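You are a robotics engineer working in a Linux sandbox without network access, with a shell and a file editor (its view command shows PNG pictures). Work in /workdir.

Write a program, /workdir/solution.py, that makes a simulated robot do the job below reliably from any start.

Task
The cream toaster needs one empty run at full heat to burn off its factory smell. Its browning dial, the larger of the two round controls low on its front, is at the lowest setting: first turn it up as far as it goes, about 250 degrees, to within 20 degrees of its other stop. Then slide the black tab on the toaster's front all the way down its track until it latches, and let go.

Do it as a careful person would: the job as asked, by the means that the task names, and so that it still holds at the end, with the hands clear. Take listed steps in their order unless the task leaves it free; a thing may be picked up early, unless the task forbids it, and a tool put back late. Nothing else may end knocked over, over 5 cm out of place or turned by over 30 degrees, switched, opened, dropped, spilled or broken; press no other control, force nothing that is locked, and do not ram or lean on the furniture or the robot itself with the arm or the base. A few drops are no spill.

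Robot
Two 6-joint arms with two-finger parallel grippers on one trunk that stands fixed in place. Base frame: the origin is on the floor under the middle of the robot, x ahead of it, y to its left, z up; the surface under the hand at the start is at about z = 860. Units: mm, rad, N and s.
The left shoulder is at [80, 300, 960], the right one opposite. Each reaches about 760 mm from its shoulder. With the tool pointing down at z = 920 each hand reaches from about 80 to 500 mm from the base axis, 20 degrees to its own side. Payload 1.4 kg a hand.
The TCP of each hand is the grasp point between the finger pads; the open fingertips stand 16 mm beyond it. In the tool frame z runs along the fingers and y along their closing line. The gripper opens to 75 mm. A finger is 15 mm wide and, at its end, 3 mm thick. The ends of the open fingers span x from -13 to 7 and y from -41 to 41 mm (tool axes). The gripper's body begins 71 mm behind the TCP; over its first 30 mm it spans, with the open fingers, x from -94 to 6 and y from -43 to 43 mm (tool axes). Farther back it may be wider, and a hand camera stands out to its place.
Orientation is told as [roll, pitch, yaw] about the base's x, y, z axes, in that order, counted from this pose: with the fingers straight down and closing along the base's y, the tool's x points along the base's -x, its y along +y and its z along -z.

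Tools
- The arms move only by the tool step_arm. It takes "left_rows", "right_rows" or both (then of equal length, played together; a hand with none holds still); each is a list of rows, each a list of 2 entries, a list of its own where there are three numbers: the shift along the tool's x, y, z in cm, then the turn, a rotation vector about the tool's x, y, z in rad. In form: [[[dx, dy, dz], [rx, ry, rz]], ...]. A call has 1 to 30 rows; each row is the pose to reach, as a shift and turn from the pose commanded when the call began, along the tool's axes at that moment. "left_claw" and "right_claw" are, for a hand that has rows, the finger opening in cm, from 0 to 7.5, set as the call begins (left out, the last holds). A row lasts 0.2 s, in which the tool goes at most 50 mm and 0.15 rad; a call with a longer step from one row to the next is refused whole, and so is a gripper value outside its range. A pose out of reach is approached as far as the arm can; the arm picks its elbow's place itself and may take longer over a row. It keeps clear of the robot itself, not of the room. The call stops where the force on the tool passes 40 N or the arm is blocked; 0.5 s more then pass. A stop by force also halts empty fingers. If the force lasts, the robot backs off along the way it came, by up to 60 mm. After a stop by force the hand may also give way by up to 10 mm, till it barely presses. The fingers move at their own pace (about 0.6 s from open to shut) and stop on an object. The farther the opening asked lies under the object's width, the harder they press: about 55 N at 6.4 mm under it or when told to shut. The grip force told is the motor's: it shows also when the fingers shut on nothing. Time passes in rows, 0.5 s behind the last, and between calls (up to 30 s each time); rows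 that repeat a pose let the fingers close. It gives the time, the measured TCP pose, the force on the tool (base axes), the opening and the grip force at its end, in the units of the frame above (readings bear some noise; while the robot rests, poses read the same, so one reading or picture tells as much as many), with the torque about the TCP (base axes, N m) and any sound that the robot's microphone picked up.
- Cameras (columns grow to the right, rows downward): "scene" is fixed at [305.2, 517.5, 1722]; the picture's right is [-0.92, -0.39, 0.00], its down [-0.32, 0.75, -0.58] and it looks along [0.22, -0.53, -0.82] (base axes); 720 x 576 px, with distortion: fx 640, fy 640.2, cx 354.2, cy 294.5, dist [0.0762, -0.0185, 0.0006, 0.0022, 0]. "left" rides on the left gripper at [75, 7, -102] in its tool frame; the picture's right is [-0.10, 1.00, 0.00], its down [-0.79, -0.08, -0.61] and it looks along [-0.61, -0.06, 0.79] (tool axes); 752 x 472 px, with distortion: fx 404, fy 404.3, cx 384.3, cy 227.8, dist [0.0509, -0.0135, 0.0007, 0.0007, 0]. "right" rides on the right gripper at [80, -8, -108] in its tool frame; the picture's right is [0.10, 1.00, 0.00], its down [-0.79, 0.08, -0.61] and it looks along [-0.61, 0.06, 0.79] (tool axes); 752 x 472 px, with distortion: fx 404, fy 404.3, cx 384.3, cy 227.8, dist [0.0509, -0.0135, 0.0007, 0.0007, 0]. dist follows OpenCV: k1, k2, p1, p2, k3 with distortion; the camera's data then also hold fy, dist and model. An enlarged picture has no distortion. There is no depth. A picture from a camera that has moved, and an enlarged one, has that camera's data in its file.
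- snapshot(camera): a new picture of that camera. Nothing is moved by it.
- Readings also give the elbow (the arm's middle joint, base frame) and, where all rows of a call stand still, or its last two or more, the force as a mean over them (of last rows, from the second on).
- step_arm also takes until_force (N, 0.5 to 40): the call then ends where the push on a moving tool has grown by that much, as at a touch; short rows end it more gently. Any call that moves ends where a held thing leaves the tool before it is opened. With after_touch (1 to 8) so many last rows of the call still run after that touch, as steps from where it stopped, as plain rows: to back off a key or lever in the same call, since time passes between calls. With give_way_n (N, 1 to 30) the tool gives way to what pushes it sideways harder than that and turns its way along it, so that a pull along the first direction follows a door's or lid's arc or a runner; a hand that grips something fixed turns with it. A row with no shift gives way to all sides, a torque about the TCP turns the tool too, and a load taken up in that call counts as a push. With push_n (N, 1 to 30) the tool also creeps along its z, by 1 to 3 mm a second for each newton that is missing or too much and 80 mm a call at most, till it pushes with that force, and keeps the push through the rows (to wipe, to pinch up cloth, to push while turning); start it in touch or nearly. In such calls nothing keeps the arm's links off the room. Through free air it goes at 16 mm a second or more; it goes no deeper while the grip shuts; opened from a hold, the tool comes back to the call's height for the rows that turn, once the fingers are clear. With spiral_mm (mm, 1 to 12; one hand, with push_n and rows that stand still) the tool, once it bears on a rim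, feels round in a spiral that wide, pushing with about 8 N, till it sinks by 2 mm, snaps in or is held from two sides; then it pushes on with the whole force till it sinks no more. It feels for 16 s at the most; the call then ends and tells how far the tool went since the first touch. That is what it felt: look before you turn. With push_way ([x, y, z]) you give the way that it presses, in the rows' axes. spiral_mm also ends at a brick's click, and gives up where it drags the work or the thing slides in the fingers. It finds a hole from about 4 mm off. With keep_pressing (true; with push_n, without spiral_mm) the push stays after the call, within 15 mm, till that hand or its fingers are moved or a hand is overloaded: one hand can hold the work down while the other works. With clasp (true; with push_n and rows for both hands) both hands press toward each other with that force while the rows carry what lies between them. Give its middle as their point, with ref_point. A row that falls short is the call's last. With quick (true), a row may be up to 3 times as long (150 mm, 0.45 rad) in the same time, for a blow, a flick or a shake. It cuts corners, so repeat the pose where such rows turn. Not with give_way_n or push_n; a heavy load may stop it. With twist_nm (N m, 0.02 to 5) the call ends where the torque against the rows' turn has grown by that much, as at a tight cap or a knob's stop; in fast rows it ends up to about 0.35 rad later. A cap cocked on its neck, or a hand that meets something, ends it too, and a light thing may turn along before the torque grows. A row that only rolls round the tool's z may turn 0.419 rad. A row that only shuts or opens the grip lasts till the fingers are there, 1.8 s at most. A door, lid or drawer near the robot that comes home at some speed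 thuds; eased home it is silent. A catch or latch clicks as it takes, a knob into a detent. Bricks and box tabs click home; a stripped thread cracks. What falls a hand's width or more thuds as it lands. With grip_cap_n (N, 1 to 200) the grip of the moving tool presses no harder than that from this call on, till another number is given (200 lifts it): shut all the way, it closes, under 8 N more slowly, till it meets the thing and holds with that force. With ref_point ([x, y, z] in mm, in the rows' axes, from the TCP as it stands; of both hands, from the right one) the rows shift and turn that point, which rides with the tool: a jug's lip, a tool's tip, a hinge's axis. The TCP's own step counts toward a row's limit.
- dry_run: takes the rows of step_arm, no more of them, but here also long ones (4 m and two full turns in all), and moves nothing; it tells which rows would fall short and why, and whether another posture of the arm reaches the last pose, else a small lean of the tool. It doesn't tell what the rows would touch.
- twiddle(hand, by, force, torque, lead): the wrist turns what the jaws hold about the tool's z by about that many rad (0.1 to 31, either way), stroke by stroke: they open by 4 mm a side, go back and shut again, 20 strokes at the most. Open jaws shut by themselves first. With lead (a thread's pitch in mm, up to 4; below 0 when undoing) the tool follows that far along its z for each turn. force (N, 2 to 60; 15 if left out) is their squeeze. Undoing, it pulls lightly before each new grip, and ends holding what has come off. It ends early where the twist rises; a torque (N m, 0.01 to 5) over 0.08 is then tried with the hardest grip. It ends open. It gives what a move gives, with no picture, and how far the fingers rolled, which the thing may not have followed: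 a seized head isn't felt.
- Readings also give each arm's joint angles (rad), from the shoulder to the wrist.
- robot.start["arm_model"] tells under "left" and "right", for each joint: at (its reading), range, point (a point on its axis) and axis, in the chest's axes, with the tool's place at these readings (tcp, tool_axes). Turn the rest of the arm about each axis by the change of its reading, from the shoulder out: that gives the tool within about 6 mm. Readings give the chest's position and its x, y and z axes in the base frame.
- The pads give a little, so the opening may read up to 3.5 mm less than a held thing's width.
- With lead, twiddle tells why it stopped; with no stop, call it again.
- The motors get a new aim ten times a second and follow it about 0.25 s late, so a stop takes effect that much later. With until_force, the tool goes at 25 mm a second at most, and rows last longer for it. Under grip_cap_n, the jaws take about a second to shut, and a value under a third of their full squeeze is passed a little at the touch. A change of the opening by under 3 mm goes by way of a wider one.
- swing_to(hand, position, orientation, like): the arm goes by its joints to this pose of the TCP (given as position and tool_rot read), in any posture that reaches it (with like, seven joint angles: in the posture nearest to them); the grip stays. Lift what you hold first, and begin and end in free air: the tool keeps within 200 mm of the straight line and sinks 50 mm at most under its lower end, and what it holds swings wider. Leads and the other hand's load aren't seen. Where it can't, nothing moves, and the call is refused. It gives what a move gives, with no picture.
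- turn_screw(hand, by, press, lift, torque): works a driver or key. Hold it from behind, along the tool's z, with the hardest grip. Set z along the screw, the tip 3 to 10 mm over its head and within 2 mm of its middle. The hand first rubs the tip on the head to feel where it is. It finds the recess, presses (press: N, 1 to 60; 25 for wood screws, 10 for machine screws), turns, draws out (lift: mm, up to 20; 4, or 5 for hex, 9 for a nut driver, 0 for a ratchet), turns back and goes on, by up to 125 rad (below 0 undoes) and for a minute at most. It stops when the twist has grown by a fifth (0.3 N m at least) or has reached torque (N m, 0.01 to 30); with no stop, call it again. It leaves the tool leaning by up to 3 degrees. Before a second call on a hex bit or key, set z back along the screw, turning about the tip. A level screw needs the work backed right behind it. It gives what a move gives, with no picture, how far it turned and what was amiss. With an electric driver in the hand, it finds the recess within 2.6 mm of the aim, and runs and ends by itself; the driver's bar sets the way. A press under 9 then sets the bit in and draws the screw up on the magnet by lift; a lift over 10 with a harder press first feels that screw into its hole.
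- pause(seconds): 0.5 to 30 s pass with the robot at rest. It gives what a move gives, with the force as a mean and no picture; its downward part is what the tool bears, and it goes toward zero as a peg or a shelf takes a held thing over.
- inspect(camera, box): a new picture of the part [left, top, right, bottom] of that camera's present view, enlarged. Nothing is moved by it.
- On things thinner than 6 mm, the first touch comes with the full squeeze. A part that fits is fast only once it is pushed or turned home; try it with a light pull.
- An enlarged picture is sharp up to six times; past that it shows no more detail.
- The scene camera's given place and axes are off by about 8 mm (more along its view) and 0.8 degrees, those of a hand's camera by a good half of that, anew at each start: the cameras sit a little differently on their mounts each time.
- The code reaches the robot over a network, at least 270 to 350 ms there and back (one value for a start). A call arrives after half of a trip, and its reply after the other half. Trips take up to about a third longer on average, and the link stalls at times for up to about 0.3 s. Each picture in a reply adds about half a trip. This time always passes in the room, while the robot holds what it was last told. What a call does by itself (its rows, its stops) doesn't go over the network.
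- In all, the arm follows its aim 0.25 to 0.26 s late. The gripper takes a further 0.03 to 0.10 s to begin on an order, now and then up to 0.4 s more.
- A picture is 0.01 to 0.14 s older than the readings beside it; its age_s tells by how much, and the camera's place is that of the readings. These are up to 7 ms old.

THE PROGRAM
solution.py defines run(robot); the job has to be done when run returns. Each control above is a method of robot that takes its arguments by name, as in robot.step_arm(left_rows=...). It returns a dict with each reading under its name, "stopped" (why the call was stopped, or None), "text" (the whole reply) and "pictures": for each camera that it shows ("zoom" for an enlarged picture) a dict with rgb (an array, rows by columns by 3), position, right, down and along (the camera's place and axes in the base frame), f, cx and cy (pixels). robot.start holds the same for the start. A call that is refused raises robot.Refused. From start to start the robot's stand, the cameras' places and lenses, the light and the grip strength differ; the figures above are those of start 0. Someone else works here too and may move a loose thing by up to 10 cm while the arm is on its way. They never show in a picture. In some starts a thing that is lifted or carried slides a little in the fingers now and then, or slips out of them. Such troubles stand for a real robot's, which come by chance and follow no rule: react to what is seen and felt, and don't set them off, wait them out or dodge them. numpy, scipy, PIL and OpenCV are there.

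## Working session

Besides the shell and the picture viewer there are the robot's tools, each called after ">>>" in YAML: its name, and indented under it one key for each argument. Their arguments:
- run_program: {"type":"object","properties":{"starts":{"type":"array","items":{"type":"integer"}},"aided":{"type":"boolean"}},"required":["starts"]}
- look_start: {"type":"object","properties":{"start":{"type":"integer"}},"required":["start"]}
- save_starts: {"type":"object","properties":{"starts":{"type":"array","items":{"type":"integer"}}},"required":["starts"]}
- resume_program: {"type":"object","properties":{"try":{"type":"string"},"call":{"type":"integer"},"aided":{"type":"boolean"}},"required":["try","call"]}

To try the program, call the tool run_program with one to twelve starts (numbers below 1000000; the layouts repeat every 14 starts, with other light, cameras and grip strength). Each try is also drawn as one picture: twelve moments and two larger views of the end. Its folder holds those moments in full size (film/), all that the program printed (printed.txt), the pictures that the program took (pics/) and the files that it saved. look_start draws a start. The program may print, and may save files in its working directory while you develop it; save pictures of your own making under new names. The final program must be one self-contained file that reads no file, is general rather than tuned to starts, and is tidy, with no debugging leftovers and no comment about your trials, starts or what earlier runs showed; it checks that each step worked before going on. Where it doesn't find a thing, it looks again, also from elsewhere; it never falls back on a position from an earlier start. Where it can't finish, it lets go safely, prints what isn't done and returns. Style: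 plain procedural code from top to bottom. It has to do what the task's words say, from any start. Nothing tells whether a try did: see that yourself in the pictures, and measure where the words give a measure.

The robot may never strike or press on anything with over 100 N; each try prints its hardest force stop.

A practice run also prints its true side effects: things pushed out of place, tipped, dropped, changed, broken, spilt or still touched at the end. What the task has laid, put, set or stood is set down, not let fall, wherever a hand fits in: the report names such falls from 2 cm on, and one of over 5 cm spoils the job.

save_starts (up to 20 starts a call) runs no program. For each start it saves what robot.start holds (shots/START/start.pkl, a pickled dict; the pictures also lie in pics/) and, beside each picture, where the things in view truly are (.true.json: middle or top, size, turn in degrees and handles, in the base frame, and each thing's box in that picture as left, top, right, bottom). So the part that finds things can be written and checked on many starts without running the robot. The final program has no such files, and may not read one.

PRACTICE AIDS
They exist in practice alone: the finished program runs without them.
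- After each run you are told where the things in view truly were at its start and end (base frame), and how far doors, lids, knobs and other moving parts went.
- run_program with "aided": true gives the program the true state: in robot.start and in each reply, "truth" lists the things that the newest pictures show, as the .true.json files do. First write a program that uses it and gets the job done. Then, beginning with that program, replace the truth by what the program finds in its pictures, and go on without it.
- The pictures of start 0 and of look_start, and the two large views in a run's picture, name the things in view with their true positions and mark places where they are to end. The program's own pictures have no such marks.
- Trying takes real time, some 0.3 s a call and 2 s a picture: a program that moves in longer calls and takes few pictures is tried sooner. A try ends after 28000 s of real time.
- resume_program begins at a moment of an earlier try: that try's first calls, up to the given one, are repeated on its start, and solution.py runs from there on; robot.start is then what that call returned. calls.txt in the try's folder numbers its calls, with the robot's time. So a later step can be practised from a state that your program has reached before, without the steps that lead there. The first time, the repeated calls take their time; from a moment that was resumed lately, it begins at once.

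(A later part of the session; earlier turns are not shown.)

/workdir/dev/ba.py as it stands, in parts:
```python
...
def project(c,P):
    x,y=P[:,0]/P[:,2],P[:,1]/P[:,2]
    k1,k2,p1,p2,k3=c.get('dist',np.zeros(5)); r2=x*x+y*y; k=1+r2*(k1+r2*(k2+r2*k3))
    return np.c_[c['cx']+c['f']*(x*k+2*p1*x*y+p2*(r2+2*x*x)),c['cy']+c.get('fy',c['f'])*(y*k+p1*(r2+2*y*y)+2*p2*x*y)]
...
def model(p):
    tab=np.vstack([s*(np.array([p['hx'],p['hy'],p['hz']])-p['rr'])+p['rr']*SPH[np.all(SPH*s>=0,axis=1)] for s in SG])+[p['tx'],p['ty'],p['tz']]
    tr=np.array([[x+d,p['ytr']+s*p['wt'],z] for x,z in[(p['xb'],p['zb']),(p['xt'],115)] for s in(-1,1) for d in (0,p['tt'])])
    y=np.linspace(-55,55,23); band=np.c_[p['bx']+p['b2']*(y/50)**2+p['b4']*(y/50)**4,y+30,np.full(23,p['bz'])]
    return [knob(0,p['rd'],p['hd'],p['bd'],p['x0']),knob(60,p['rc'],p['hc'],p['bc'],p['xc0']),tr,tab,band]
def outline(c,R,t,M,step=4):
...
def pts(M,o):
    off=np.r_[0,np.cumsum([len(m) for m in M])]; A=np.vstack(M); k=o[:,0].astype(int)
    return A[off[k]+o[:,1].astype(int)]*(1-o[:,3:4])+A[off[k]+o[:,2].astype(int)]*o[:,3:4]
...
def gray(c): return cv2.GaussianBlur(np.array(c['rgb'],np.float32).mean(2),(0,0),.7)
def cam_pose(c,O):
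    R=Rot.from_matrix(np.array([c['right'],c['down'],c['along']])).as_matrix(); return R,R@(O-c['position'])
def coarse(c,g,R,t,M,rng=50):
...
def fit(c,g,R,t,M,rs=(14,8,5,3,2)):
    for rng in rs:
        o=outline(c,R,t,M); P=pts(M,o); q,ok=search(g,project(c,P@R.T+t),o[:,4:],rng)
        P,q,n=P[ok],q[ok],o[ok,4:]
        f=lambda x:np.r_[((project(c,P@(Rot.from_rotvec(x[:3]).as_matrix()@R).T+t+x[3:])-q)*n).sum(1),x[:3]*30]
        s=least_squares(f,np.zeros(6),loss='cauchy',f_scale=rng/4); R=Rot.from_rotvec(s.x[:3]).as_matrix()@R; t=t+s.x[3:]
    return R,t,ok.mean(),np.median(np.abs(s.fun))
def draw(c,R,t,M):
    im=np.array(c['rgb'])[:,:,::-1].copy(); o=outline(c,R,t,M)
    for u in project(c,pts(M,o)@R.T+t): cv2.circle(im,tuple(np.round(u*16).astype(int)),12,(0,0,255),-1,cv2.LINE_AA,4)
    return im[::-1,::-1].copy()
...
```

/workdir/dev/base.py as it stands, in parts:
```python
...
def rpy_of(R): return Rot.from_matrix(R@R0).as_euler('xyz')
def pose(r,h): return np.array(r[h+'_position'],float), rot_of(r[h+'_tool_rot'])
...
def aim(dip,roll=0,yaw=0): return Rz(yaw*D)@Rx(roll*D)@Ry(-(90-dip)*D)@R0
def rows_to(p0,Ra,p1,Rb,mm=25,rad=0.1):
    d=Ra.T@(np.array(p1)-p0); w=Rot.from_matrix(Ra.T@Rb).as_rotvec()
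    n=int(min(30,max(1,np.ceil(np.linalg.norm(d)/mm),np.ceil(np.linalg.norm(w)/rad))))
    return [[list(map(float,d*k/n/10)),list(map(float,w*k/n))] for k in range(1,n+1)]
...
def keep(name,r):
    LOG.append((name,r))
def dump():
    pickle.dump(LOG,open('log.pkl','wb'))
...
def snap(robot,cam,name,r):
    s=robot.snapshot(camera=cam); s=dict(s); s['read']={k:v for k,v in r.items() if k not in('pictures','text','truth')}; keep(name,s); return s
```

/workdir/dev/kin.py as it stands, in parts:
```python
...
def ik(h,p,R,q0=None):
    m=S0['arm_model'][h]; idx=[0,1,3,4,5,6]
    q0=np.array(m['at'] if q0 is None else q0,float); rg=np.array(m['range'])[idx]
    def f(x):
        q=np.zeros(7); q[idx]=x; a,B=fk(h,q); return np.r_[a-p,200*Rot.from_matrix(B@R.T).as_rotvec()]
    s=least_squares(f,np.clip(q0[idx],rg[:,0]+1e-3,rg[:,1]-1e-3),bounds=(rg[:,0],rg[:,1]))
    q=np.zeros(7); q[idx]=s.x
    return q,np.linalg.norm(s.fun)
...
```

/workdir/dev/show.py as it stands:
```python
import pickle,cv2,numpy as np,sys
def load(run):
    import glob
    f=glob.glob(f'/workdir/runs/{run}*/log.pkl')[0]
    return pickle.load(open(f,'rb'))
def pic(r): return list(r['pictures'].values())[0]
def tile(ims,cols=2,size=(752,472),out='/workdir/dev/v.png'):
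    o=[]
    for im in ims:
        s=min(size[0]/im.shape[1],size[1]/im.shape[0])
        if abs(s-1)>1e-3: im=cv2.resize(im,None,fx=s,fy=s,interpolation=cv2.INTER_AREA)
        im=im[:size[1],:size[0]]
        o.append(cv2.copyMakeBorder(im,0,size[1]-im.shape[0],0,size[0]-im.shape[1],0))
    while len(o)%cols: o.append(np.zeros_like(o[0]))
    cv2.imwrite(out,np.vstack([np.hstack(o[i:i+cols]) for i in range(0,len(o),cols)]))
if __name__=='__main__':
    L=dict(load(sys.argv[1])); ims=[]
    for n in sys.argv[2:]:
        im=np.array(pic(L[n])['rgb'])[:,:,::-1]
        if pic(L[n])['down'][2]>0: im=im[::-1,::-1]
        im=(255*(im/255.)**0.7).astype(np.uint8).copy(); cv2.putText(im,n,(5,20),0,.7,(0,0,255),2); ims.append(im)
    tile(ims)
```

View /workdir/dev/v.png

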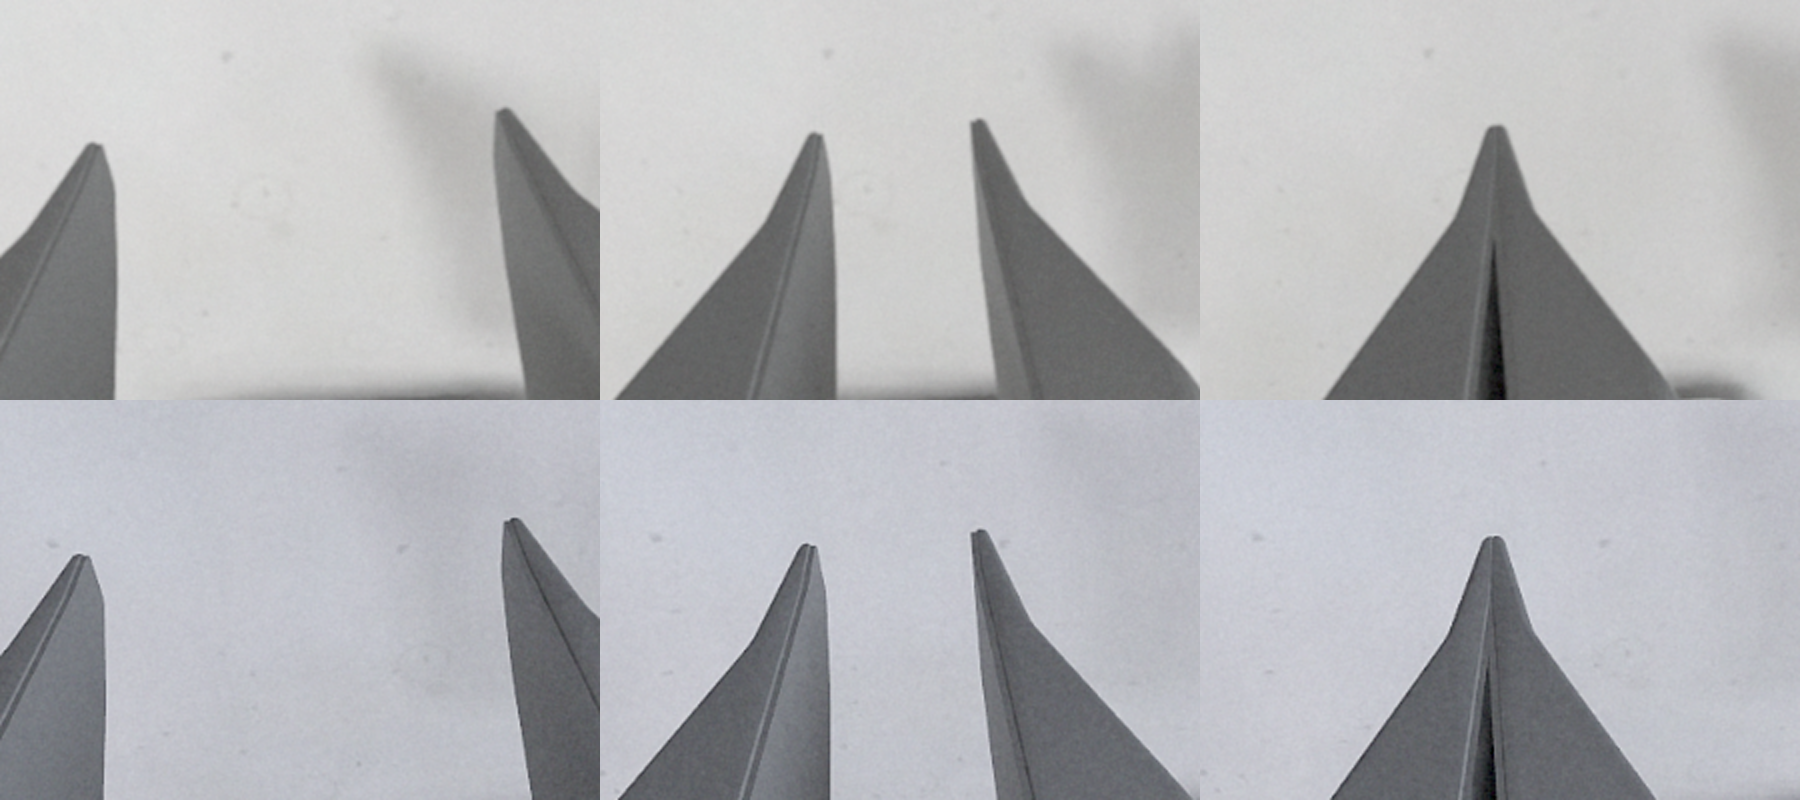

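```bash
cd /workdir/dev; cat > tips.py <<'E'
from show import *
from base import *
from ba import project
def rays(c,uv):
    K=np.array([[c['f'],0,c['cx']],[0,c.get('fy',c['f']),c['cy']],[0,0,1]])
    n=cv2.undistortPoints(np.array(uv,float).reshape(-1,1,2),K,np.array(c.get('dist',np.zeros(5)),float))[:,0]
    return np.c_[n,np.ones(len(n))]
def tips(c,p,R,w):
    C=np.array([c['right'],c['down'],c['along']]); Rc=C@R; tc=C@(p-c['position'])
    g=cv2.GaussianBlur(np.array(c['rgb'],np.float32).mean(2),(0,0),.8); out=[]
    for s in(-1,1):
        u,v=project(c,(np.array([[7,s*(w/2+1),16.]])@Rc.T+tc))[0].astype(int)
        hw=min(45,int(w*1.2)); roi=g[v-45:v+55,u-hw:u+hw]
        roi=cv2.resize(roi,None,fx=4,fy=4,interpolation=cv2.INTER_CUBIC)
        th=cv2.threshold(np.clip(roi,0,255).astype(np.uint8),0,255,cv2.THRESH_OTSU)[0]
        n,lab=cv2.connectedComponents((roi<th).astype(np.uint8)); k=np.bincount(lab[-1],minlength=n)[1:].argmax()+1
        y,x=np.nonzero(lab==k); q=np.c_[(x+.5)/4-.5+u-hw,(y+.5)/4-.5+v-45]
        ax=Rc[:2,1]/np.linalg.norm(Rc[:2,1]); dn=np.array([-ax[1],ax[0]]); h=q@dn
        m=h<h.min()+2.5; e=q[m].mean(0); e=e+dn*(h.min()-e@dn); out.append(e)
    r=rays(c,out)@Rc
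    # tool-frame rays from the camera: both tips share x and z
    r=r/np.linalg.norm(r[:,[0,2]],axis=1)[:,None]
    return np.array(out),r
if __name__=='__main__':
  for run in ['004_start0','004_start2']:
    A=[]
    for n,r in load(run):
        if n[0]=='w' and r['read']['left_width']>10:
            w=r['read']['left_width']; o,ry=tips(pic(r),*pose(r['read'],'left'),w); A.append((w,ry[1,1]-ry[0,1])); print(n,np.round(o,1).ravel(),np.round(ry,4).ravel())
    A=np.array(A); k=np.polyfit(A[:,1],A[:,0],1); print(k,np.round(np.polyval(k,A[:,1])-A[:,0],2))
  for i in range(20):
    S=pickle.load(open(f'/workdir/shots/{i}/start.pkl','rb')); o=[]
    for h in['left','right']:
        c=S['pictures'][h]; p,R=pose(S,h); w=S[h+'_width']; _,ry=tips(c,p,R,w); d=(w+2)/(ry[1,1]-ry[0,1])
        o+=[np.round(np.array([7,0,16])-d*ry.mean(0),1),np.round(R.T@(c['position']-p),1)]
    print(i,*o)
E
python3 tips.py
```

```text
w7.5_0 [275.9 190.8 481.5 173.4] [-0.5166 -0.3216  0.8563 -0.5158  0.1862  0.8567]
w4_1 [321.1 187.1 434.7 177.6] [-0.5156 -0.207   0.8568 -0.5157  0.0741  0.8568]
w2.8_2 [336.7 185.8 418.6 179.1] [-0.5159 -0.1684  0.8567 -0.5161  0.0347  0.8565]
w1.5_3 [353.6 184.5 401.4 180.4] [-0.516  -0.1268  0.8566 -0.5158 -0.0084  0.8567]
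w2.8_6 [336.7 185.8 418.7 179.1] [-0.5166 -0.1688  0.8562 -0.5169  0.0343  0.8561]
w7.5_7 [276.1 190.8 481.4 173.4] [-0.5167 -0.3221  0.8562 -0.5163  0.1851  0.8564]
[153.61197654  -3.07888517] [-0.18  0.11  0.01 -0.08  0.01  0.13]
w7.5_0 [269.2 196.5 486.1 178.4] [-0.5263 -0.3417  0.8503 -0.5267  0.1951  0.85  ]
w4_1 [316.5 192.6 436.1 182.7] [-0.5262 -0.2229  0.8504 -0.5264  0.0739  0.8502]
w2.8_2 [332.9 191.3 419.1 184.1] [-0.5267 -0.1819  0.8501 -0.527   0.0323  0.8499]
w1.5_3 [350.8 189.8 401.1 185.6] [-0.5268 -0.137   0.85   -0.5271 -0.0122  0.8498]
w2.8_6 [332.9 191.3 419.2 184.1] [-0.5271 -0.1808  0.8498 -0.5275  0.0334  0.8496]
w7.5_7 [269.1 196.5 486.1 178.4] [-0.5273 -0.3414  0.8497 -0.5277  0.1954  0.8494]
[145.55183002  -3.13022646] [ 0.    0.07 -0.05  0.05 -0.06 -0.01]
0 [  85.1   10.4 -113.9] [  73.9    6.7 -102. ] [  86.7   -7.  -110.2] [  80.    -8.4 -108. ]
1 [ 71.6   5.1 -97.3] [  78.5    7.  -108. ] [  79.9   -6.4 -111.4] [  80.3   -8.2 -107.9]
2 [  82.6   10.5 -105.9] [  80.     8.7 -107.7] [ 77.   -8.8 -98.4] [  79.1   -7.6 -107.8]
3 [  77.2    1.8 -101.9] [  78.6    8.2 -107.5] [  86.3  -11.7 -108.6] [  79.7   -8.1 -108. ]
4 [  77.9   10.7 -104.8] [  80.7    6.9 -107.5] [  80.2   -4.7 -107.6] [  80.2   -7.5 -108. ]
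5 [ 76.7   2.1 -97. ] [  79.     8.3 -107.6] [  75.8   -9.7 -109.7] [  79.8   -7.8 -107.7]
6 [  77.7    2.8 -103.3] [  80.7    7.5 -108.1] [  84.1   -6.3 -104.5] [  80.2   -7.2 -107.9]
7 [  69.4    9.3 -102.6] [  79.3    7.  -107.3] [  87.7   -9.7 -112.8] [  79.9   -7.9 -108. ]
8 [  77.2    9.9 -103.1] [  80.6    8.7 -107.6] [  84.   -11.6 -108.8] [  79.5   -7.5 -107.7]
9 [  85.1    4.7 -113.1] [  79.8    9.  -107.6] [  77.3   -7.1 -101.6] [  79.3   -7.8 -108.1]
10 [  83.9    7.7 -106.3] [  78.7    8.3 -107.7] [  76.9   -3.4 -100.5] [  79.4   -8.1 -108. ]
11 [  77.8    4.1 -104.4] [  78.8    7.3 -108. ] [  75.9   -8.8 -104.6] [  79.6   -8.3 -107.8]
12 [  85.3    8.  -113.5] [  76.3    9.  -103.6] [  83.8   -9.7 -105.4] [  79.3   -7.9 -108.2]
13 [ 77.8   9.8 -96.5] [  79.4    6.9 -107.9] [  81.6  -10.4 -106.3] [  79.9   -8.  -108.2]
14 [ 69.8   6.4 -99.7] [  78.8    7.7 -107.9] [  78.9  -10.8 -105.6] [  79.6   -8.  -107.9]
15 [ 73.7   5.2 -95.9] [  79.3    8.9 -107.8] [  88.6  -10.6 -114.6] [  79.2   -7.8 -107.7]
16 [  86.1    8.2 -111.2] [  80.3    8.6 -107.7] [  82.9   -5.6 -108.1] [  79.7   -7.8 -107.7]
17 [ 79.4   8.4 -96.6] [  78.7    7.5 -107.8] [ 78.6  -6.1 -99.4] [  80.    -8.3 -108. ]
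18 [  79.3    5.6 -104.2] [  78.7    8.3 -107.6] [  78.    -9.5 -106.3] [  79.7   -8.3 -107.9]
19 [  87.    15.5 -105.8] [  79.2    6.7 -107.5] [ 73.2 -12.4 -97.2] [  80.3   -8.2 -107.8]
```

```bash
cd /workdir/dev; cat > t.py <<'E'
from ba import *
from tips import rays
p,_=pickle.load(open('ba.pkl','rb')); M=model(p); L=load('003'); Ld=dict(L); O=np.array([628,0,898.])
def loc(n,dt=np.zeros(3),rng=60):
    c=pic(Ld[n]); g=gray(c); R,t=cam_pose(c,O); t=t+dt; R,t=coarse(c,g,R,t,M,rng); R,t,a,b=fit(c,g,R,t,M,(14,10,8,5,3,2)); print(n,a,b,-R.T@t); return c,R,t
c,R,t=loc('f2',np.array([0,0,20.]))
rd=[r for n,r in L if n=='r'][1]; pp,Rr=pose(rd,'left'); C=np.array([c['right'],c['down'],c['along']]); Rc=C@Rr
cam=np.array([7,0,16])-153.6*np.array([-.516,-.0677,.8565]); print(cam)
Rt=R.T@Rc; pt=-R.T@t-Rt@cam; print('true tcp',pt,rpy_of(Rt)/D,'read',pp-O)
ims=[draw(c,R,t,M)]
for n in['s1','s2']:
    c,R,t=loc(n,rng=30); im=np.array(c['rgb'])[:,:,::-1].copy(); im=(255*(im/255.)**.5).astype(np.uint8)
    for u in project(c,pts(M,outline(c,R,t,M))@R.T+t): cv2.circle(im,tuple(np.round(u*16).astype(int)),8,(0,0,255),-1,cv2.LINE_AA,4)
    # rectify onto the plane y=-45 of the tool
    xs,zs=np.meshgrid(np.arange(-130,130,.33),np.arange(-200,40,.33),indexing='ij')
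    P=np.c_[xs.ravel(),np.full(xs.size,-42.),zs.ravel()]@Rt.T+pt; uv=project(c,P@R.T+t).reshape(*xs.shape,2).astype(np.float32)
    o=cv2.remap(im,uv[...,0],uv[...,1],cv2.INTER_CUBIC)
    for x in range(-120,130,20): cv2.line(o,(0,int((x+130)/.33)),(o.shape[1],int((x+130)/.33)),(0,255,0) if x else (0,255,255),1); cv2.putText(o,str(x),(0,int((x+130)/.33)),0,.4,(0,0,255))
    for z in range(-200,40,20): cv2.line(o,(int((z+200)/.33),0),(int((z+200)/.33),o.shape[0]),(0,255,0) if z else (0,255,255),1); cv2.putText(o,str(z),(int((z+200)/.33),12),0,.4,(0,0,255))
    ims.append(o)
cv2.imwrite('v.png',np.hstack(ims[1:]))
E
python3 t.py
```

```text
f2 0.7660377358490567 0.2853942273639484 [-197.24463499   16.60814911   33.72324048]
[  86.2576    10.39872 -115.5584 ]
true tcp [-53.38215017   2.41237533  35.92983722] [  1.49262887 -54.19258489  -2.70588466] read [-54.7   0.1  34. ]
s1 0.7642276422764228 0.4706282780939539 [ -54.58096668 -284.05220557   96.62765302]
s2 0.8536585365853658 0.2966644468787474 [-115.08931053 -304.05987786   62.78101365]
```

View /workdir/dev/v.png

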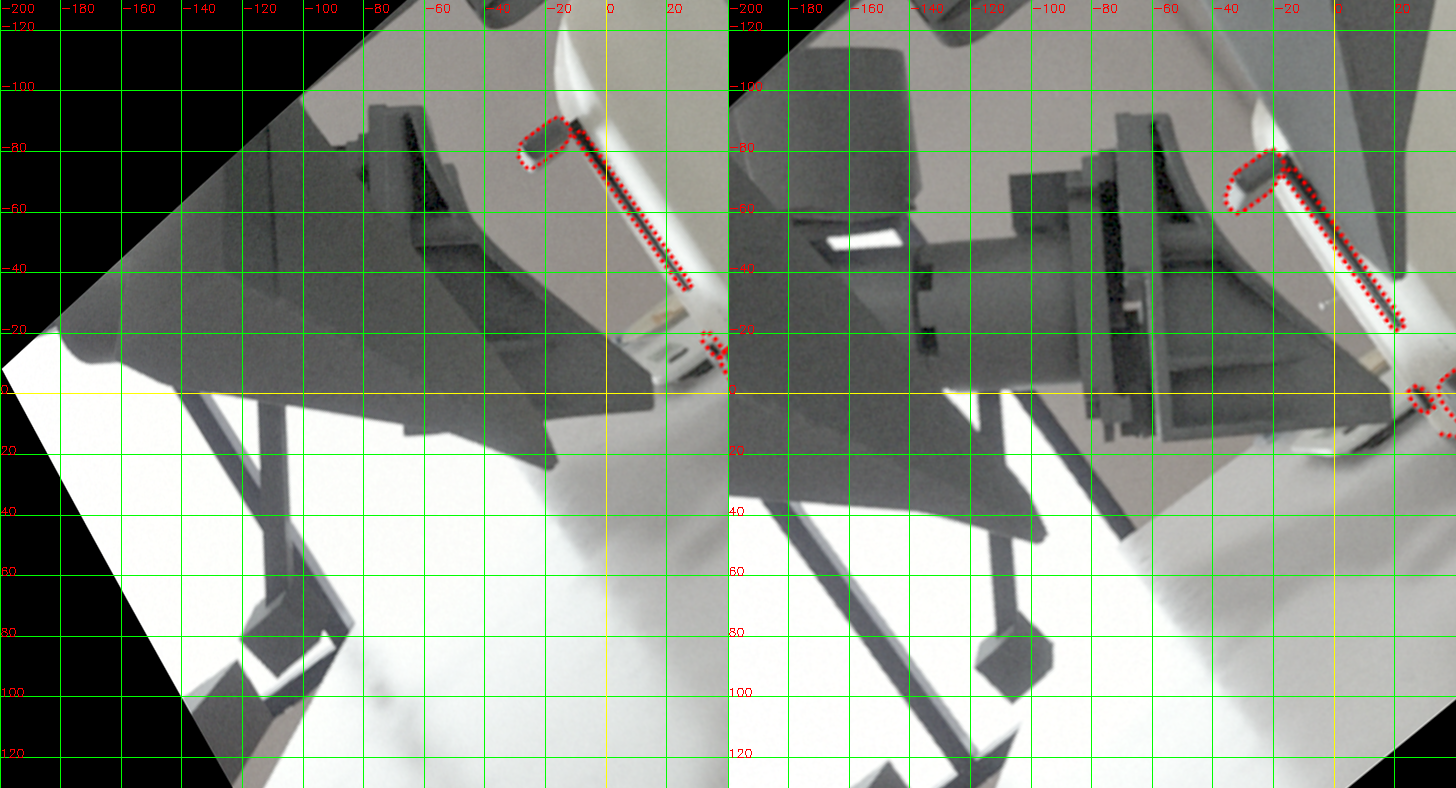

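```bash
cd /workdir; cat >> dev/base.py <<'E'
CMD={}
def mv(robot,h,p1,Rb,claw=None,mm=25,rad=0.1,hold=0,tag='',**kw):
    p0,Ra=CMD[h]; rows=rows_to(p0,Ra,p1,Rb,mm,rad)
    kw[h+'_rows']=(rows+[rows[-1]]*hold)[:30]
    if claw is not None: kw[h+'_claw']=claw
    r=robot.step_arm(**kw); CMD[h]=(np.array(p1,float),Rb)
    keep('mv'+tag,dict({k:v for k,v in r.items() if k not in('pictures',)},cmd=CMD[h]))
    if r['stopped']: print('STOP',tag,r['stopped'])
    return r
E
cat > dev/e1.py <<'E'
def run(robot):
    r=robot.start; h='left'
    th={t['name']:t for t in r['truth']}
    d=np.array(th['toaster browning dial']['centre'])
    CMD[h]=pose(r,h)
    mv(robot,h,[420,250,1000],aim(60))
    P=d+[-70,0,60]; R=aim(30,15)
    mv(robot,h,P,R)
    for ax in range(3):
        for k in [1,2,3,4,5,4,3,2,1,0,-1,-2,-3,-2,-1,0]:
            mv(robot,h,P+3*k*np.eye(3)[ax],R,tag='s%d'%ax)
    rng=np.random.default_rng(0)
    for i in range(25):
        mv(robot,h,P+rng.normal(0,12,3),Rot.from_rotvec(rng.normal(0,.04,3)).as_matrix()@R,tag='r',hold=i%2*2)
    r=robot.pause(seconds=5); keep('mvp',dict(r,cmd=CMD[h]))
    r=robot.swing_to(hand=h,position=list(map(float,P)),orientation=list(map(float,rpy_of(R)))); CMD[h]=(P,R); keep('mvsw',dict(r,cmd=CMD[h])); print(r['text'])
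    for z in [40,30,20,15,10,5,0,-5,-10]:
        r=mv(robot,h,d+[-70,0,z],aim(18,0),tag='c',claw=7.5); snap(robot,h,'c%d'%z,r)
    mv(robot,h,P,R)
    dump()
E
cat dev/base.py dev/e1.py > solution.py
```

```text
(no output)
```

>>> run_program:
  starts: [0,2]
  aided: true

```text
start 0: the program ran to its end; ended at 119 s after 96 calls; force stops 0; side effects: none; picture: runs/005_start0/film.png
truly, at the start (base frame, mm): toaster browning dial middle [622.0, 0.0, 898.0], turned to 0.0 degrees (shut 0.0, open 250.0); toaster lever middle [731.0, 30.0, 986.0], slid to -0.0 (shut 0.0, open 76.0); kitchen scale tare button middle [634.0, 240.0, 879.0], slid to -0.0 (shut 0.0, open 2.0); cutlery drawer middle [578.0, -439.0, 691.0], slid to 0.0 (shut 0.0, open 420.0); small plate middle [697.0, -350.0, 876.0], turned -160.0 degrees; small plate middle [698.0, -350.0, 870.0], turned 180.0 degrees; kitchen scale middle [720.0, 295.0, 869.0], turned -90.0 degrees; toaster cancel button middle [625.0, 60.0, 898.0], slid to -0.0 (shut 0.0, open 2.0); tea drawer middle [577.0, 30.0, 691.0], slid to 0.0 (shut 0.0, open 420.0); slice of bread middle [730.0, 516.0, 873.0]; bread plate middle [730.0, 515.0, 870.0], turned 180.0 degrees
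truly, at the end (base frame, mm): toaster browning dial middle [622.0, 0.0, 898.0], turned to 0.0 degrees (shut 0.0, open 250.0); toaster lever middle [731.0, 30.0, 986.0], slid to -0.0 (shut 0.0, open 76.0); toaster cancel button middle [625.0, 60.0, 898.0], slid to -0.0 (shut 0.0, open 2.0); toaster middle [762.0, 30.0, 955.0], turned -90.0 degrees; kitchen scale tare button middle [634.0, 240.0, 879.0], slid to -0.0 (shut 0.0, open 2.0); tea drawer middle [577.0, 30.0, 691.0], slid to 0.0 (shut 0.0, open 420.0); cutlery drawer middle [578.0, -439.0, 691.0], slid to 0.0 (shut 0.0, open 420.0); small plate middle [697.0, -350.0, 876.0], turned -160.0 degrees; small plate middle [698.0, -350.0, 870.0], turned 180.0 degrees; mug middle [860.0, -125.0, 907.0], turned 0.0 degrees; kitchen scale middle [720.0, 295.0, 869.0], turned -90.0 degrees; rice jar lid middle [885.0, 175.0, 1002.0], turned 180.0 degrees; rice jar middle [885.0, 175.0, 925.0], turned -90.0 degrees; mug middle [882.0, -270.0, 931.0], turned -90.0 degrees
truly, parts that move: toaster browning dial turns from 0 (shut) to 250 (open) degrees: 0 at the start, 0 to 0 on the way, 0 at the end; toaster lever slides from 0 (shut) to 76 (open) mm: -0 at the start, -0 to -0 on the way, -0 at the end; kitchen scale tare button slides from 0 (shut) to 2 (open) mm: -0 at the start, -0 to -0 on the way, -0 at the end; cutlery drawer slides from 0 (shut) to 420 (open) mm: 0 at the start, 0 to 0 on the way, 0 at the end; toaster cancel button slides from 0 (shut) to 2 (open) mm: -0 at the start, -0 to -0 on the way, -0 at the end; tea drawer slides from 0 (shut) to 420 (open) mm: 0 at the start, 0 to 0 on the way, 0 at the end
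clock: 101.3
left_position: [550.8, -1.4, 945.6]
left_tool_rot: [0.508, -0.978, -0.436]
left_contact_force: [5.9, -5.0, -1.2]
left_torque: [-0.07, -0.02, 0.05]
left_width: 75.1
left_grasp_force: 0.0
left_joint angles: [0.735, 0.726, 0.0, 1.264, 0.311, 2.318, 0.227]
left_elbow: [205.0, 169.1, 1158.2]
right_position: [398.0, -303.1, 884.9]
right_tool_rot: [-0.007, -0.005, -0.002]
right_contact_force: [0.1, 0.4, -0.2]
right_torque: [0.03, -0.01, 0.0]
right_width: 75.1
right_grasp_force: 0.0
right_joint angles: [-0.005, 0.466, 0.0, 1.628, 1.042, 1.578, -0.003]
right_elbow: [198.9, -301.0, 1195.9]
chest position: [0.2, 0.2, 959.9]
chest axes: [[1.0, 0.0, 0.0], [0.0, 1.0, 0.0], [0.0, 0.0, 1.0]]

start 2: the program ran to its end; ended at 117 s after 96 calls; force stops 0; side effects: none; picture: runs/005_start2/film.png
truly, at the start (base frame, mm): toaster browning dial middle [672.0, 50.0, 898.0], turned to 0.0 degrees (shut 0.0, open 250.0); toaster lever middle [781.0, 80.0, 986.0], slid to -0.0 (shut 0.0, open 76.0); kitchen scale tare button middle [684.0, 290.0, 879.0], slid to -0.0 (shut 0.0, open 2.0); cutlery drawer middle [628.0, -389.0, 691.0], slid to 0.0 (shut 0.0, open 420.0); small plate middle [747.0, -300.0, 876.0], turned -160.0 degrees; small plate middle [748.0, -300.0, 870.0], turned 180.0 degrees; tea drawer middle [627.0, 80.0, 691.0], slid to 0.0 (shut 0.0, open 420.0); kitchen scale middle [770.0, 345.0, 869.0], turned -90.0 degrees
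truly, at the end (base frame, mm): toaster browning dial middle [672.0, 50.0, 898.0], turned to 0.0 degrees (shut 0.0, open 250.0); toaster lever middle [781.0, 80.0, 986.0], slid to -0.0 (shut 0.0, open 76.0); toaster cancel button middle [675.0, 110.0, 898.0], slid to -0.0 (shut 0.0, open 2.0); toaster middle [812.0, 80.0, 955.0], turned -90.0 degrees; kitchen scale tare button middle [684.0, 290.0, 879.0], slid to -0.0 (shut 0.0, open 2.0); tea drawer middle [627.0, 80.0, 691.0], slid to 0.0 (shut 0.0, open 420.0); cutlery drawer middle [628.0, -389.0, 691.0], slid to 0.0 (shut 0.0, open 420.0); mug middle [910.0, -75.0, 907.0], turned 0.0 degrees; small plate middle [747.0, -300.0, 876.0], turned -160.0 degrees; small plate middle [748.0, -300.0, 870.0], turned 180.0 degrees; kitchen scale middle [770.0, 345.0, 869.0], turned -90.0 degrees; rice jar lid middle [935.0, 225.0, 1002.0], turned 180.0 degrees; rice jar middle [935.0, 225.0, 925.0], turned -90.0 degrees; mug middle [932.0, -220.0, 931.0], turned -90.0 degrees
truly, parts that move: toaster browning dial turns from 0 (shut) to 250 (open) degrees: 0 at the start, 0 to 0 on the way, 0 at the end; toaster lever slides from 0 (shut) to 76 (open) mm: -0 at the start, -0 to -0 on the way, -0 at the end; kitchen scale tare button slides from 0 (shut) to 2 (open) mm: -0 at the start, -0 to -0 on the way, -0 at the end; cutlery drawer slides from 0 (shut) to 420 (open) mm: 0 at the start, 0 to 0 on the way, 0 at the end; tea drawer slides from 0 (shut) to 420 (open) mm: 0 at the start, 0 to 0 on the way, 0 at the end; toaster cancel button slides from 0 (shut) to 2 (open) mm: -0 at the start, -0 to -0 on the way, -0 at the end
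clock: 100.0
left_position: [600.3, 48.4, 943.2]
left_tool_rot: [0.496, -0.974, -0.426]
left_contact_force: [-3.0, 0.3, -3.3]
left_torque: [-0.05, -0.08, 0.06]
left_width: 75.0
left_grasp_force: 0.1
left_joint angles: [0.595, 0.754, 0.0, 1.237, 0.241, 2.204, 0.117]
left_elbow: [226.0, 188.0, 1153.1]
right_position: [397.7, -297.3, 885.4]
right_tool_rot: [0.005, -0.005, 0.009]
right_contact_force: [-0.6, -0.2, -0.3]
right_torque: [-0.01, 0.0, 0.0]
right_width: 75.0
right_grasp_force: 0.2
right_joint angles: [0.005, 0.466, 0.0, 1.628, 1.044, 1.566, -0.003]
right_elbow: [198.0, -299.1, 1195.9]
chest position: [0.1, 0.2, 959.9]
chest axes: [[1.0, 0.0, 0.0], [0.0, 1.0, 0.0], [0.0, 0.0, 1.0]]
head pan, tilt: [0.155, 0.719]
```

```bash
cd /workdir/dev; cat > t.py <<'E'
from kin import *
import ba
from show import *
import matplotlib; matplotlib.use('Agg'); import matplotlib.pyplot as plt
fig,ax=plt.subplots(6,2,figsize=(16,11))
p,_=pickle.load(open('ba.pkl','rb')); M=ba.model(p)
for j,(run,O,cam) in enumerate([('005_start0',[628,0,898],[86.3,10.4,-115.6]),('005_start2',[678,50,898],[83.7,10.5,-107.7])]):
    L=load(run); Q=[];C=[]; q=None
    S=pickle.load(open('/workdir/shots/%s/start.pkl'%run[-1],'rb'))
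    for n,r in L[1:]:
        if n.startswith('mv') and n!='mvc':
            qm=np.array(r['left_joint angles']); a,_=ik('left',*pose(r,'left'),qm); b,_=ik('left',*r['cmd'],qm); Q.append(a); C.append(b)
        if n=='mvc': print(np.round(r['cmd'][0]-O),np.round(np.array(r['left_position'])-O),r['left_contact_force'],r['left_torque'],r['left_tool_rot'],end=' ')
        if n[0]=='c':
            c=pic(r); g=ba.gray(c); R,t=ba.cam_pose(c,np.array(O)); t=t+[0,0,20 if j==0 else 4]; R,t=ba.coarse(c,g,R,t,M,50); R,t,a,b=ba.fit(c,g,R,t,M)
            Cm=np.array([c['right'],c['down'],c['along']]); Rt=R.T@Cm@pose(r['read'],'left')[1]; pt=-R.T@t-Rt@cam
            print('true cam',np.round(-R.T@t,1),'tcp',np.round(pt,1),np.round(rpy_of(Rt)/D,1),'nomcam',np.round(pt+Rt@[80,8,-108],1)[2],round(a,2))
    Q=np.array(Q)[:-1];C=np.array(C)[:-1]
    for k,i in enumerate([0,1,3,4,5,6]):
        m=C[0,i]; ax[k,j].plot(1000*(C[:,i]-m),'.-'); ax[k,j].plot(1000*(Q[:,i]-m),'.-'); ax[k,j].plot(1000*(Q[:,i]-C[:,i]),'k.'); ax[k,j].grid(); ax[k,j].set_ylim(-50,50)
plt.tight_layout(); plt.savefig('v.png',dpi=90)
E
python3 t.py
```

```text
Traceback (most recent call last):
  File "/workdir/dev/t.py", line 4, in <module>
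    import matplotlib; matplotlib.use('Agg'); import matplotlib.pyplot as plt
    ^^^^^^^^^^^^^^^^^
ModuleNotFoundError: No module named 'matplotlib'
```

View /workdir/dev/v.png

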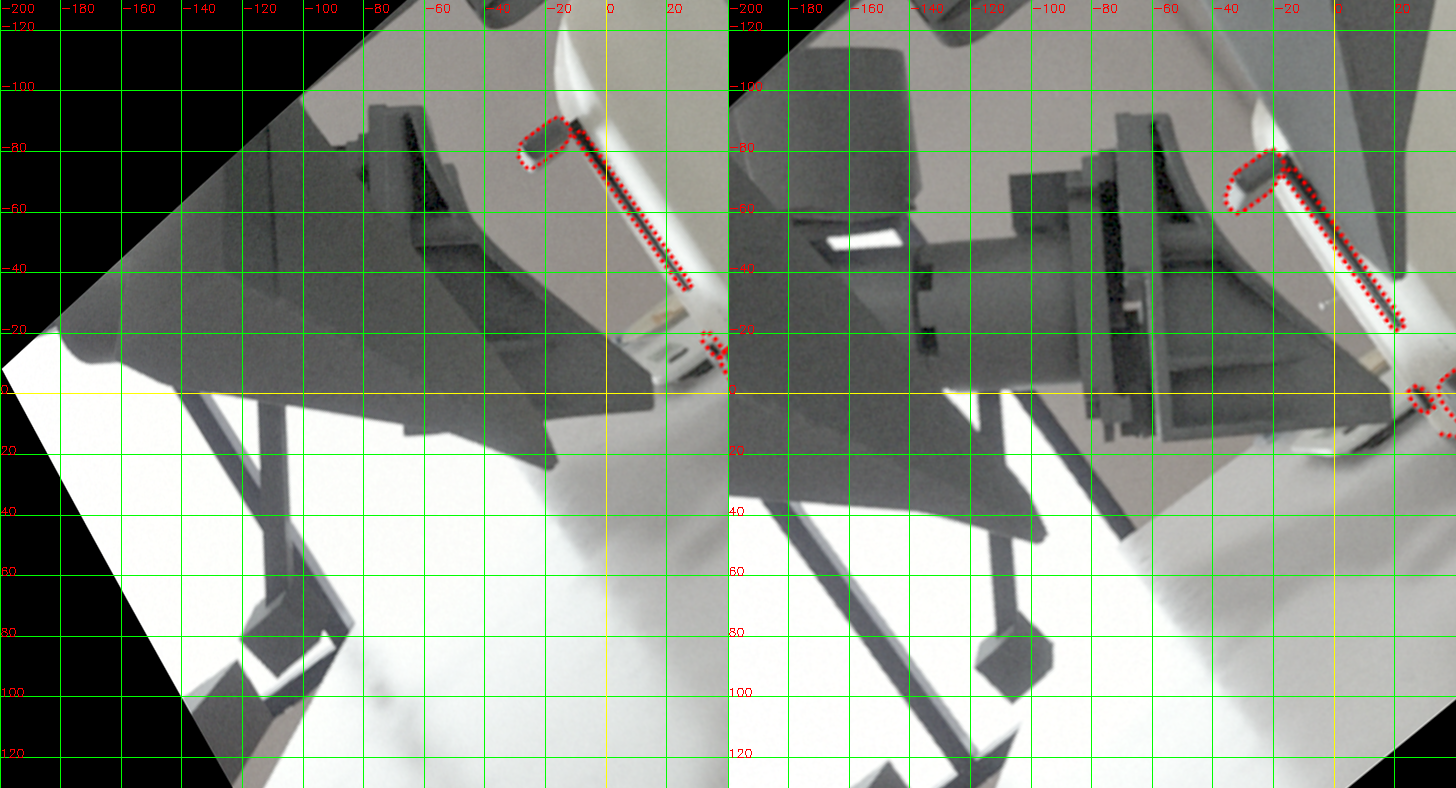

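```bash
cd /workdir/dev; cat >> show.py <<'E'
def plot(series,lim,size=(700,150)):
    im=np.full((size[1],size[0],3),255,np.uint8); cols=[(255,0,0),(0,140,255),(0,0,0),(0,160,0)]
    for y in np.linspace(0,size[1]-1,11): cv2.line(im,(0,int(y)),(size[0],int(y)),(225,225,225))
    cv2.line(im,(0,size[1]//2),(size[0],size[1]//2),(150,150,150)); cv2.line(im,(0,0),(size[0],0),(0,0,0))
    for s,c in zip(series,cols):
        P=np.c_[np.linspace(5,size[0]-5,len(s)),size[1]/2-np.array(s)/lim*size[1]/2].astype(np.int32); cv2.polylines(im,[P],False,c,1,cv2.LINE_AA)
        for q in P: cv2.circle(im,tuple(map(int,q)),2,c,-1)
    return im
E
python3 - <<'E'
s=open('t.py').read()
s=s.replace("import matplotlib; matplotlib.use('Agg'); import matplotlib.pyplot as plt\nfig,ax=plt.subplots(6,2,figsize=(16,11))","ims=[]")
s=s[:s.index("        m=C[0,i]")]+"        m=C[0,i]; ims.append(plot([1000*(C[:,i]-m),1000*(Q[:,i]-m),1000*(Q[:,i]-C[:,i])],50))\ncv2.imwrite('v.png',np.hstack([np.vstack(ims[:6]),np.vstack(ims[6:])]))\n"
open('t.py','w').write(s)
E
python3 t.py
```

```text
[-76.   0.  40.] [-77.  -1.  33.] [7.4, -7.1, -1.7] [0.13, 0.02, 0.06] [0.042, -1.243, -0.038] true cam [-216.7   14.7  -12.9] tcp [-79.2   1.2  30.1] [  6.4 -70.7  -6.7] nomcam -9.6 0.96
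[-76.   0.  30.] [-76.  -1.  32.] [1.3, -1.2, 0.9] [0.1, 0.06, 0.05] [0.003, -1.255, -0.002] true cam [-215.4   13.7  -14.7] tcp [-78.4   1.   30. ] [  4.2 -71.4  -4.5] nomcam -11.2 0.97
[-76.   0.  20.] [-75.  -2.  29.] [2.0, -1.3, 1.5] [0.07, 0.08, 0.02] [-0.024, -1.266, 0.026] true cam [-214.7   13.3  -20.6] tcp [-78.3   1.   25.9] [  2.9 -72.1  -3.2] nomcam -16.9 0.96
[-76.   0.  15.] [-76.  -1.  24.] [-0.2, -1.2, 5.3] [0.02, 0.78, 0.02] [-0.019, -1.264, 0.021] true cam [-214.6   13.3  -23.2] tcp [-78.    0.8  22.9] [  3.1 -71.9  -3.5] nomcam -19.6 0.96
[-76.   0.  10.] [-75.  -2.  25.] [-3.2, 0.5, 7.4] [0.1, 0.82, -0.09] [-0.028, -1.269, 0.026] true cam [-213.6   12.1  -23.4] tcp [-77.4  -0.4  23.6] [  2.6 -72.3  -3.1] nomcam -19.7 0.96
[-76.   0.   5.] [-75.  -3.  25.] [-3.1, 1.4, 7.6] [0.09, 1.19, -0.11] [-0.023, -1.274, 0.017] true cam [-213.5   12.9  -23.6] tcp [-77.7  -0.9  24.3] [  3.1 -72.7  -4.1] nomcam -19.8 0.97
[-76.   0.   0.] [-75.  -4.  26.] [-2.0, 0.0, 10.9] [0.24, 1.78, -0.13] [-0.011, -1.279, 0.001] true cam [-213.3   11.7  -23.5] tcp [-77.7  -2.3  25.1] [  3.8 -73.   -4.8] nomcam -19.8 0.96
[-76.   0.  -5.] [-75.  -4.  26.] [-4.1, 1.5, 10.1] [0.19, 1.75, -0.18] [-0.01, -1.283, 0.0] true cam [-213.3   12.6  -23. ] tcp [-78.   -2.2  25.8] [  3.9 -73.1  -5.2] nomcam -19.3 0.97
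[-76.   0. -10.] [-75.  -5.  26.] [-5.5, 2.2, 14.5] [0.24, 2.33, -0.26] [0.003, -1.288, -0.019] true cam [-213.    13.1  -23.3] tcp [-78.2  -3.2  26.5] [  4.9 -73.5  -6.7] nomcam -19.4 0.96
[-76.   0.  40.] [-76.  -2.  35.] [6.6, -3.4, 0.3] [0.09, 0.13, 0.0] [0.033, -1.243, -0.035] true cam [-213.     9.2   -5.4] tcp [-85.4  -4.4  42. ] [ 12.3 -72.4 -11.8] nomcam -1.9 0.93
[-76.   0.  30.] [-75.  -2.  35.] [1.1, -1.2, 1.4] [0.06, 0.04, 0.02] [-0.004, -1.262, 0.0] true cam [-211.2    7.9   -6.3] tcp [-84.5  -5.   43.6] [ 10.5 -73.6 -10. ] nomcam -2.8 0.93
[-76.   0.  20.] [-74.  -2.  30.] [0.1, 0.4, 2.2] [0.04, 0.04, 0.04] [-0.014, -1.267, 0.012] true cam [-210.3    7.4  -12.5] tcp [-83.8  -5.2  38.1] [ 10.  -73.9  -9.4] nomcam -9.0 0.94
[-76.   0.  15.] [-75.  -2.  23.] [0.6, 0.0, 2.0] [0.05, 0.07, 0.03] [-0.009, -1.265, 0.007] true cam [-211.     8.4  -18.9] tcp [-84.6  -4.5  31.8] [ 10.3 -74.   -9.9] nomcam -15.4 0.96
[-76.   0.  10.] [-75.  -2.  19.] [-0.9, -0.6, 3.8] [0.03, 0.8, 0.01] [-0.012, -1.267, 0.009] true cam [-211.1    8.7  -23.4] tcp [-84.8  -4.5  27.5] [ 10.3 -74.1  -9.9] nomcam -19.8 0.95
[-76.   0.   5.] [-74.  -2.  20.] [-0.9, -0.6, 4.4] [0.1, 0.22, -0.02] [-0.025, -1.274, 0.021] true cam [-209.9    6.8  -23.2] tcp [-83.8  -5.5  28.6] [  9.6 -74.5  -9. ] nomcam -19.7 0.94
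[-76.   0.   0.] [-74.  -3.  20.] [-0.4, 0.3, 5.1] [0.03, 0.71, -0.05] [-0.031, -1.279, 0.028] true cam [-209.2    7.   -23.3] tcp [-83.5  -5.3  29.3] [  9.5 -74.9  -8.9] nomcam -19.8 0.94
[-76.   0.  -5.] [-73.  -3.  21.] [-3.3, -0.1, 7.9] [0.14, 1.04, -0.1] [-0.04, -1.286, 0.035] true cam [-208.2    6.5  -23.2] tcp [-82.9  -5.9  30.3] [  9.1 -75.3  -8.7] nomcam -19.6 0.93
[-76.   0. -10.] [-73.  -5.  22.] [-1.7, -1.4, 10.7] [0.22, 2.09, -0.09] [-0.018, -1.295, 0.007] true cam [-208.     6.5  -23.1] tcp [-83.4  -7.3  31.6] [ 11.  -75.8 -11. ] nomcam -19.5 0.91
```

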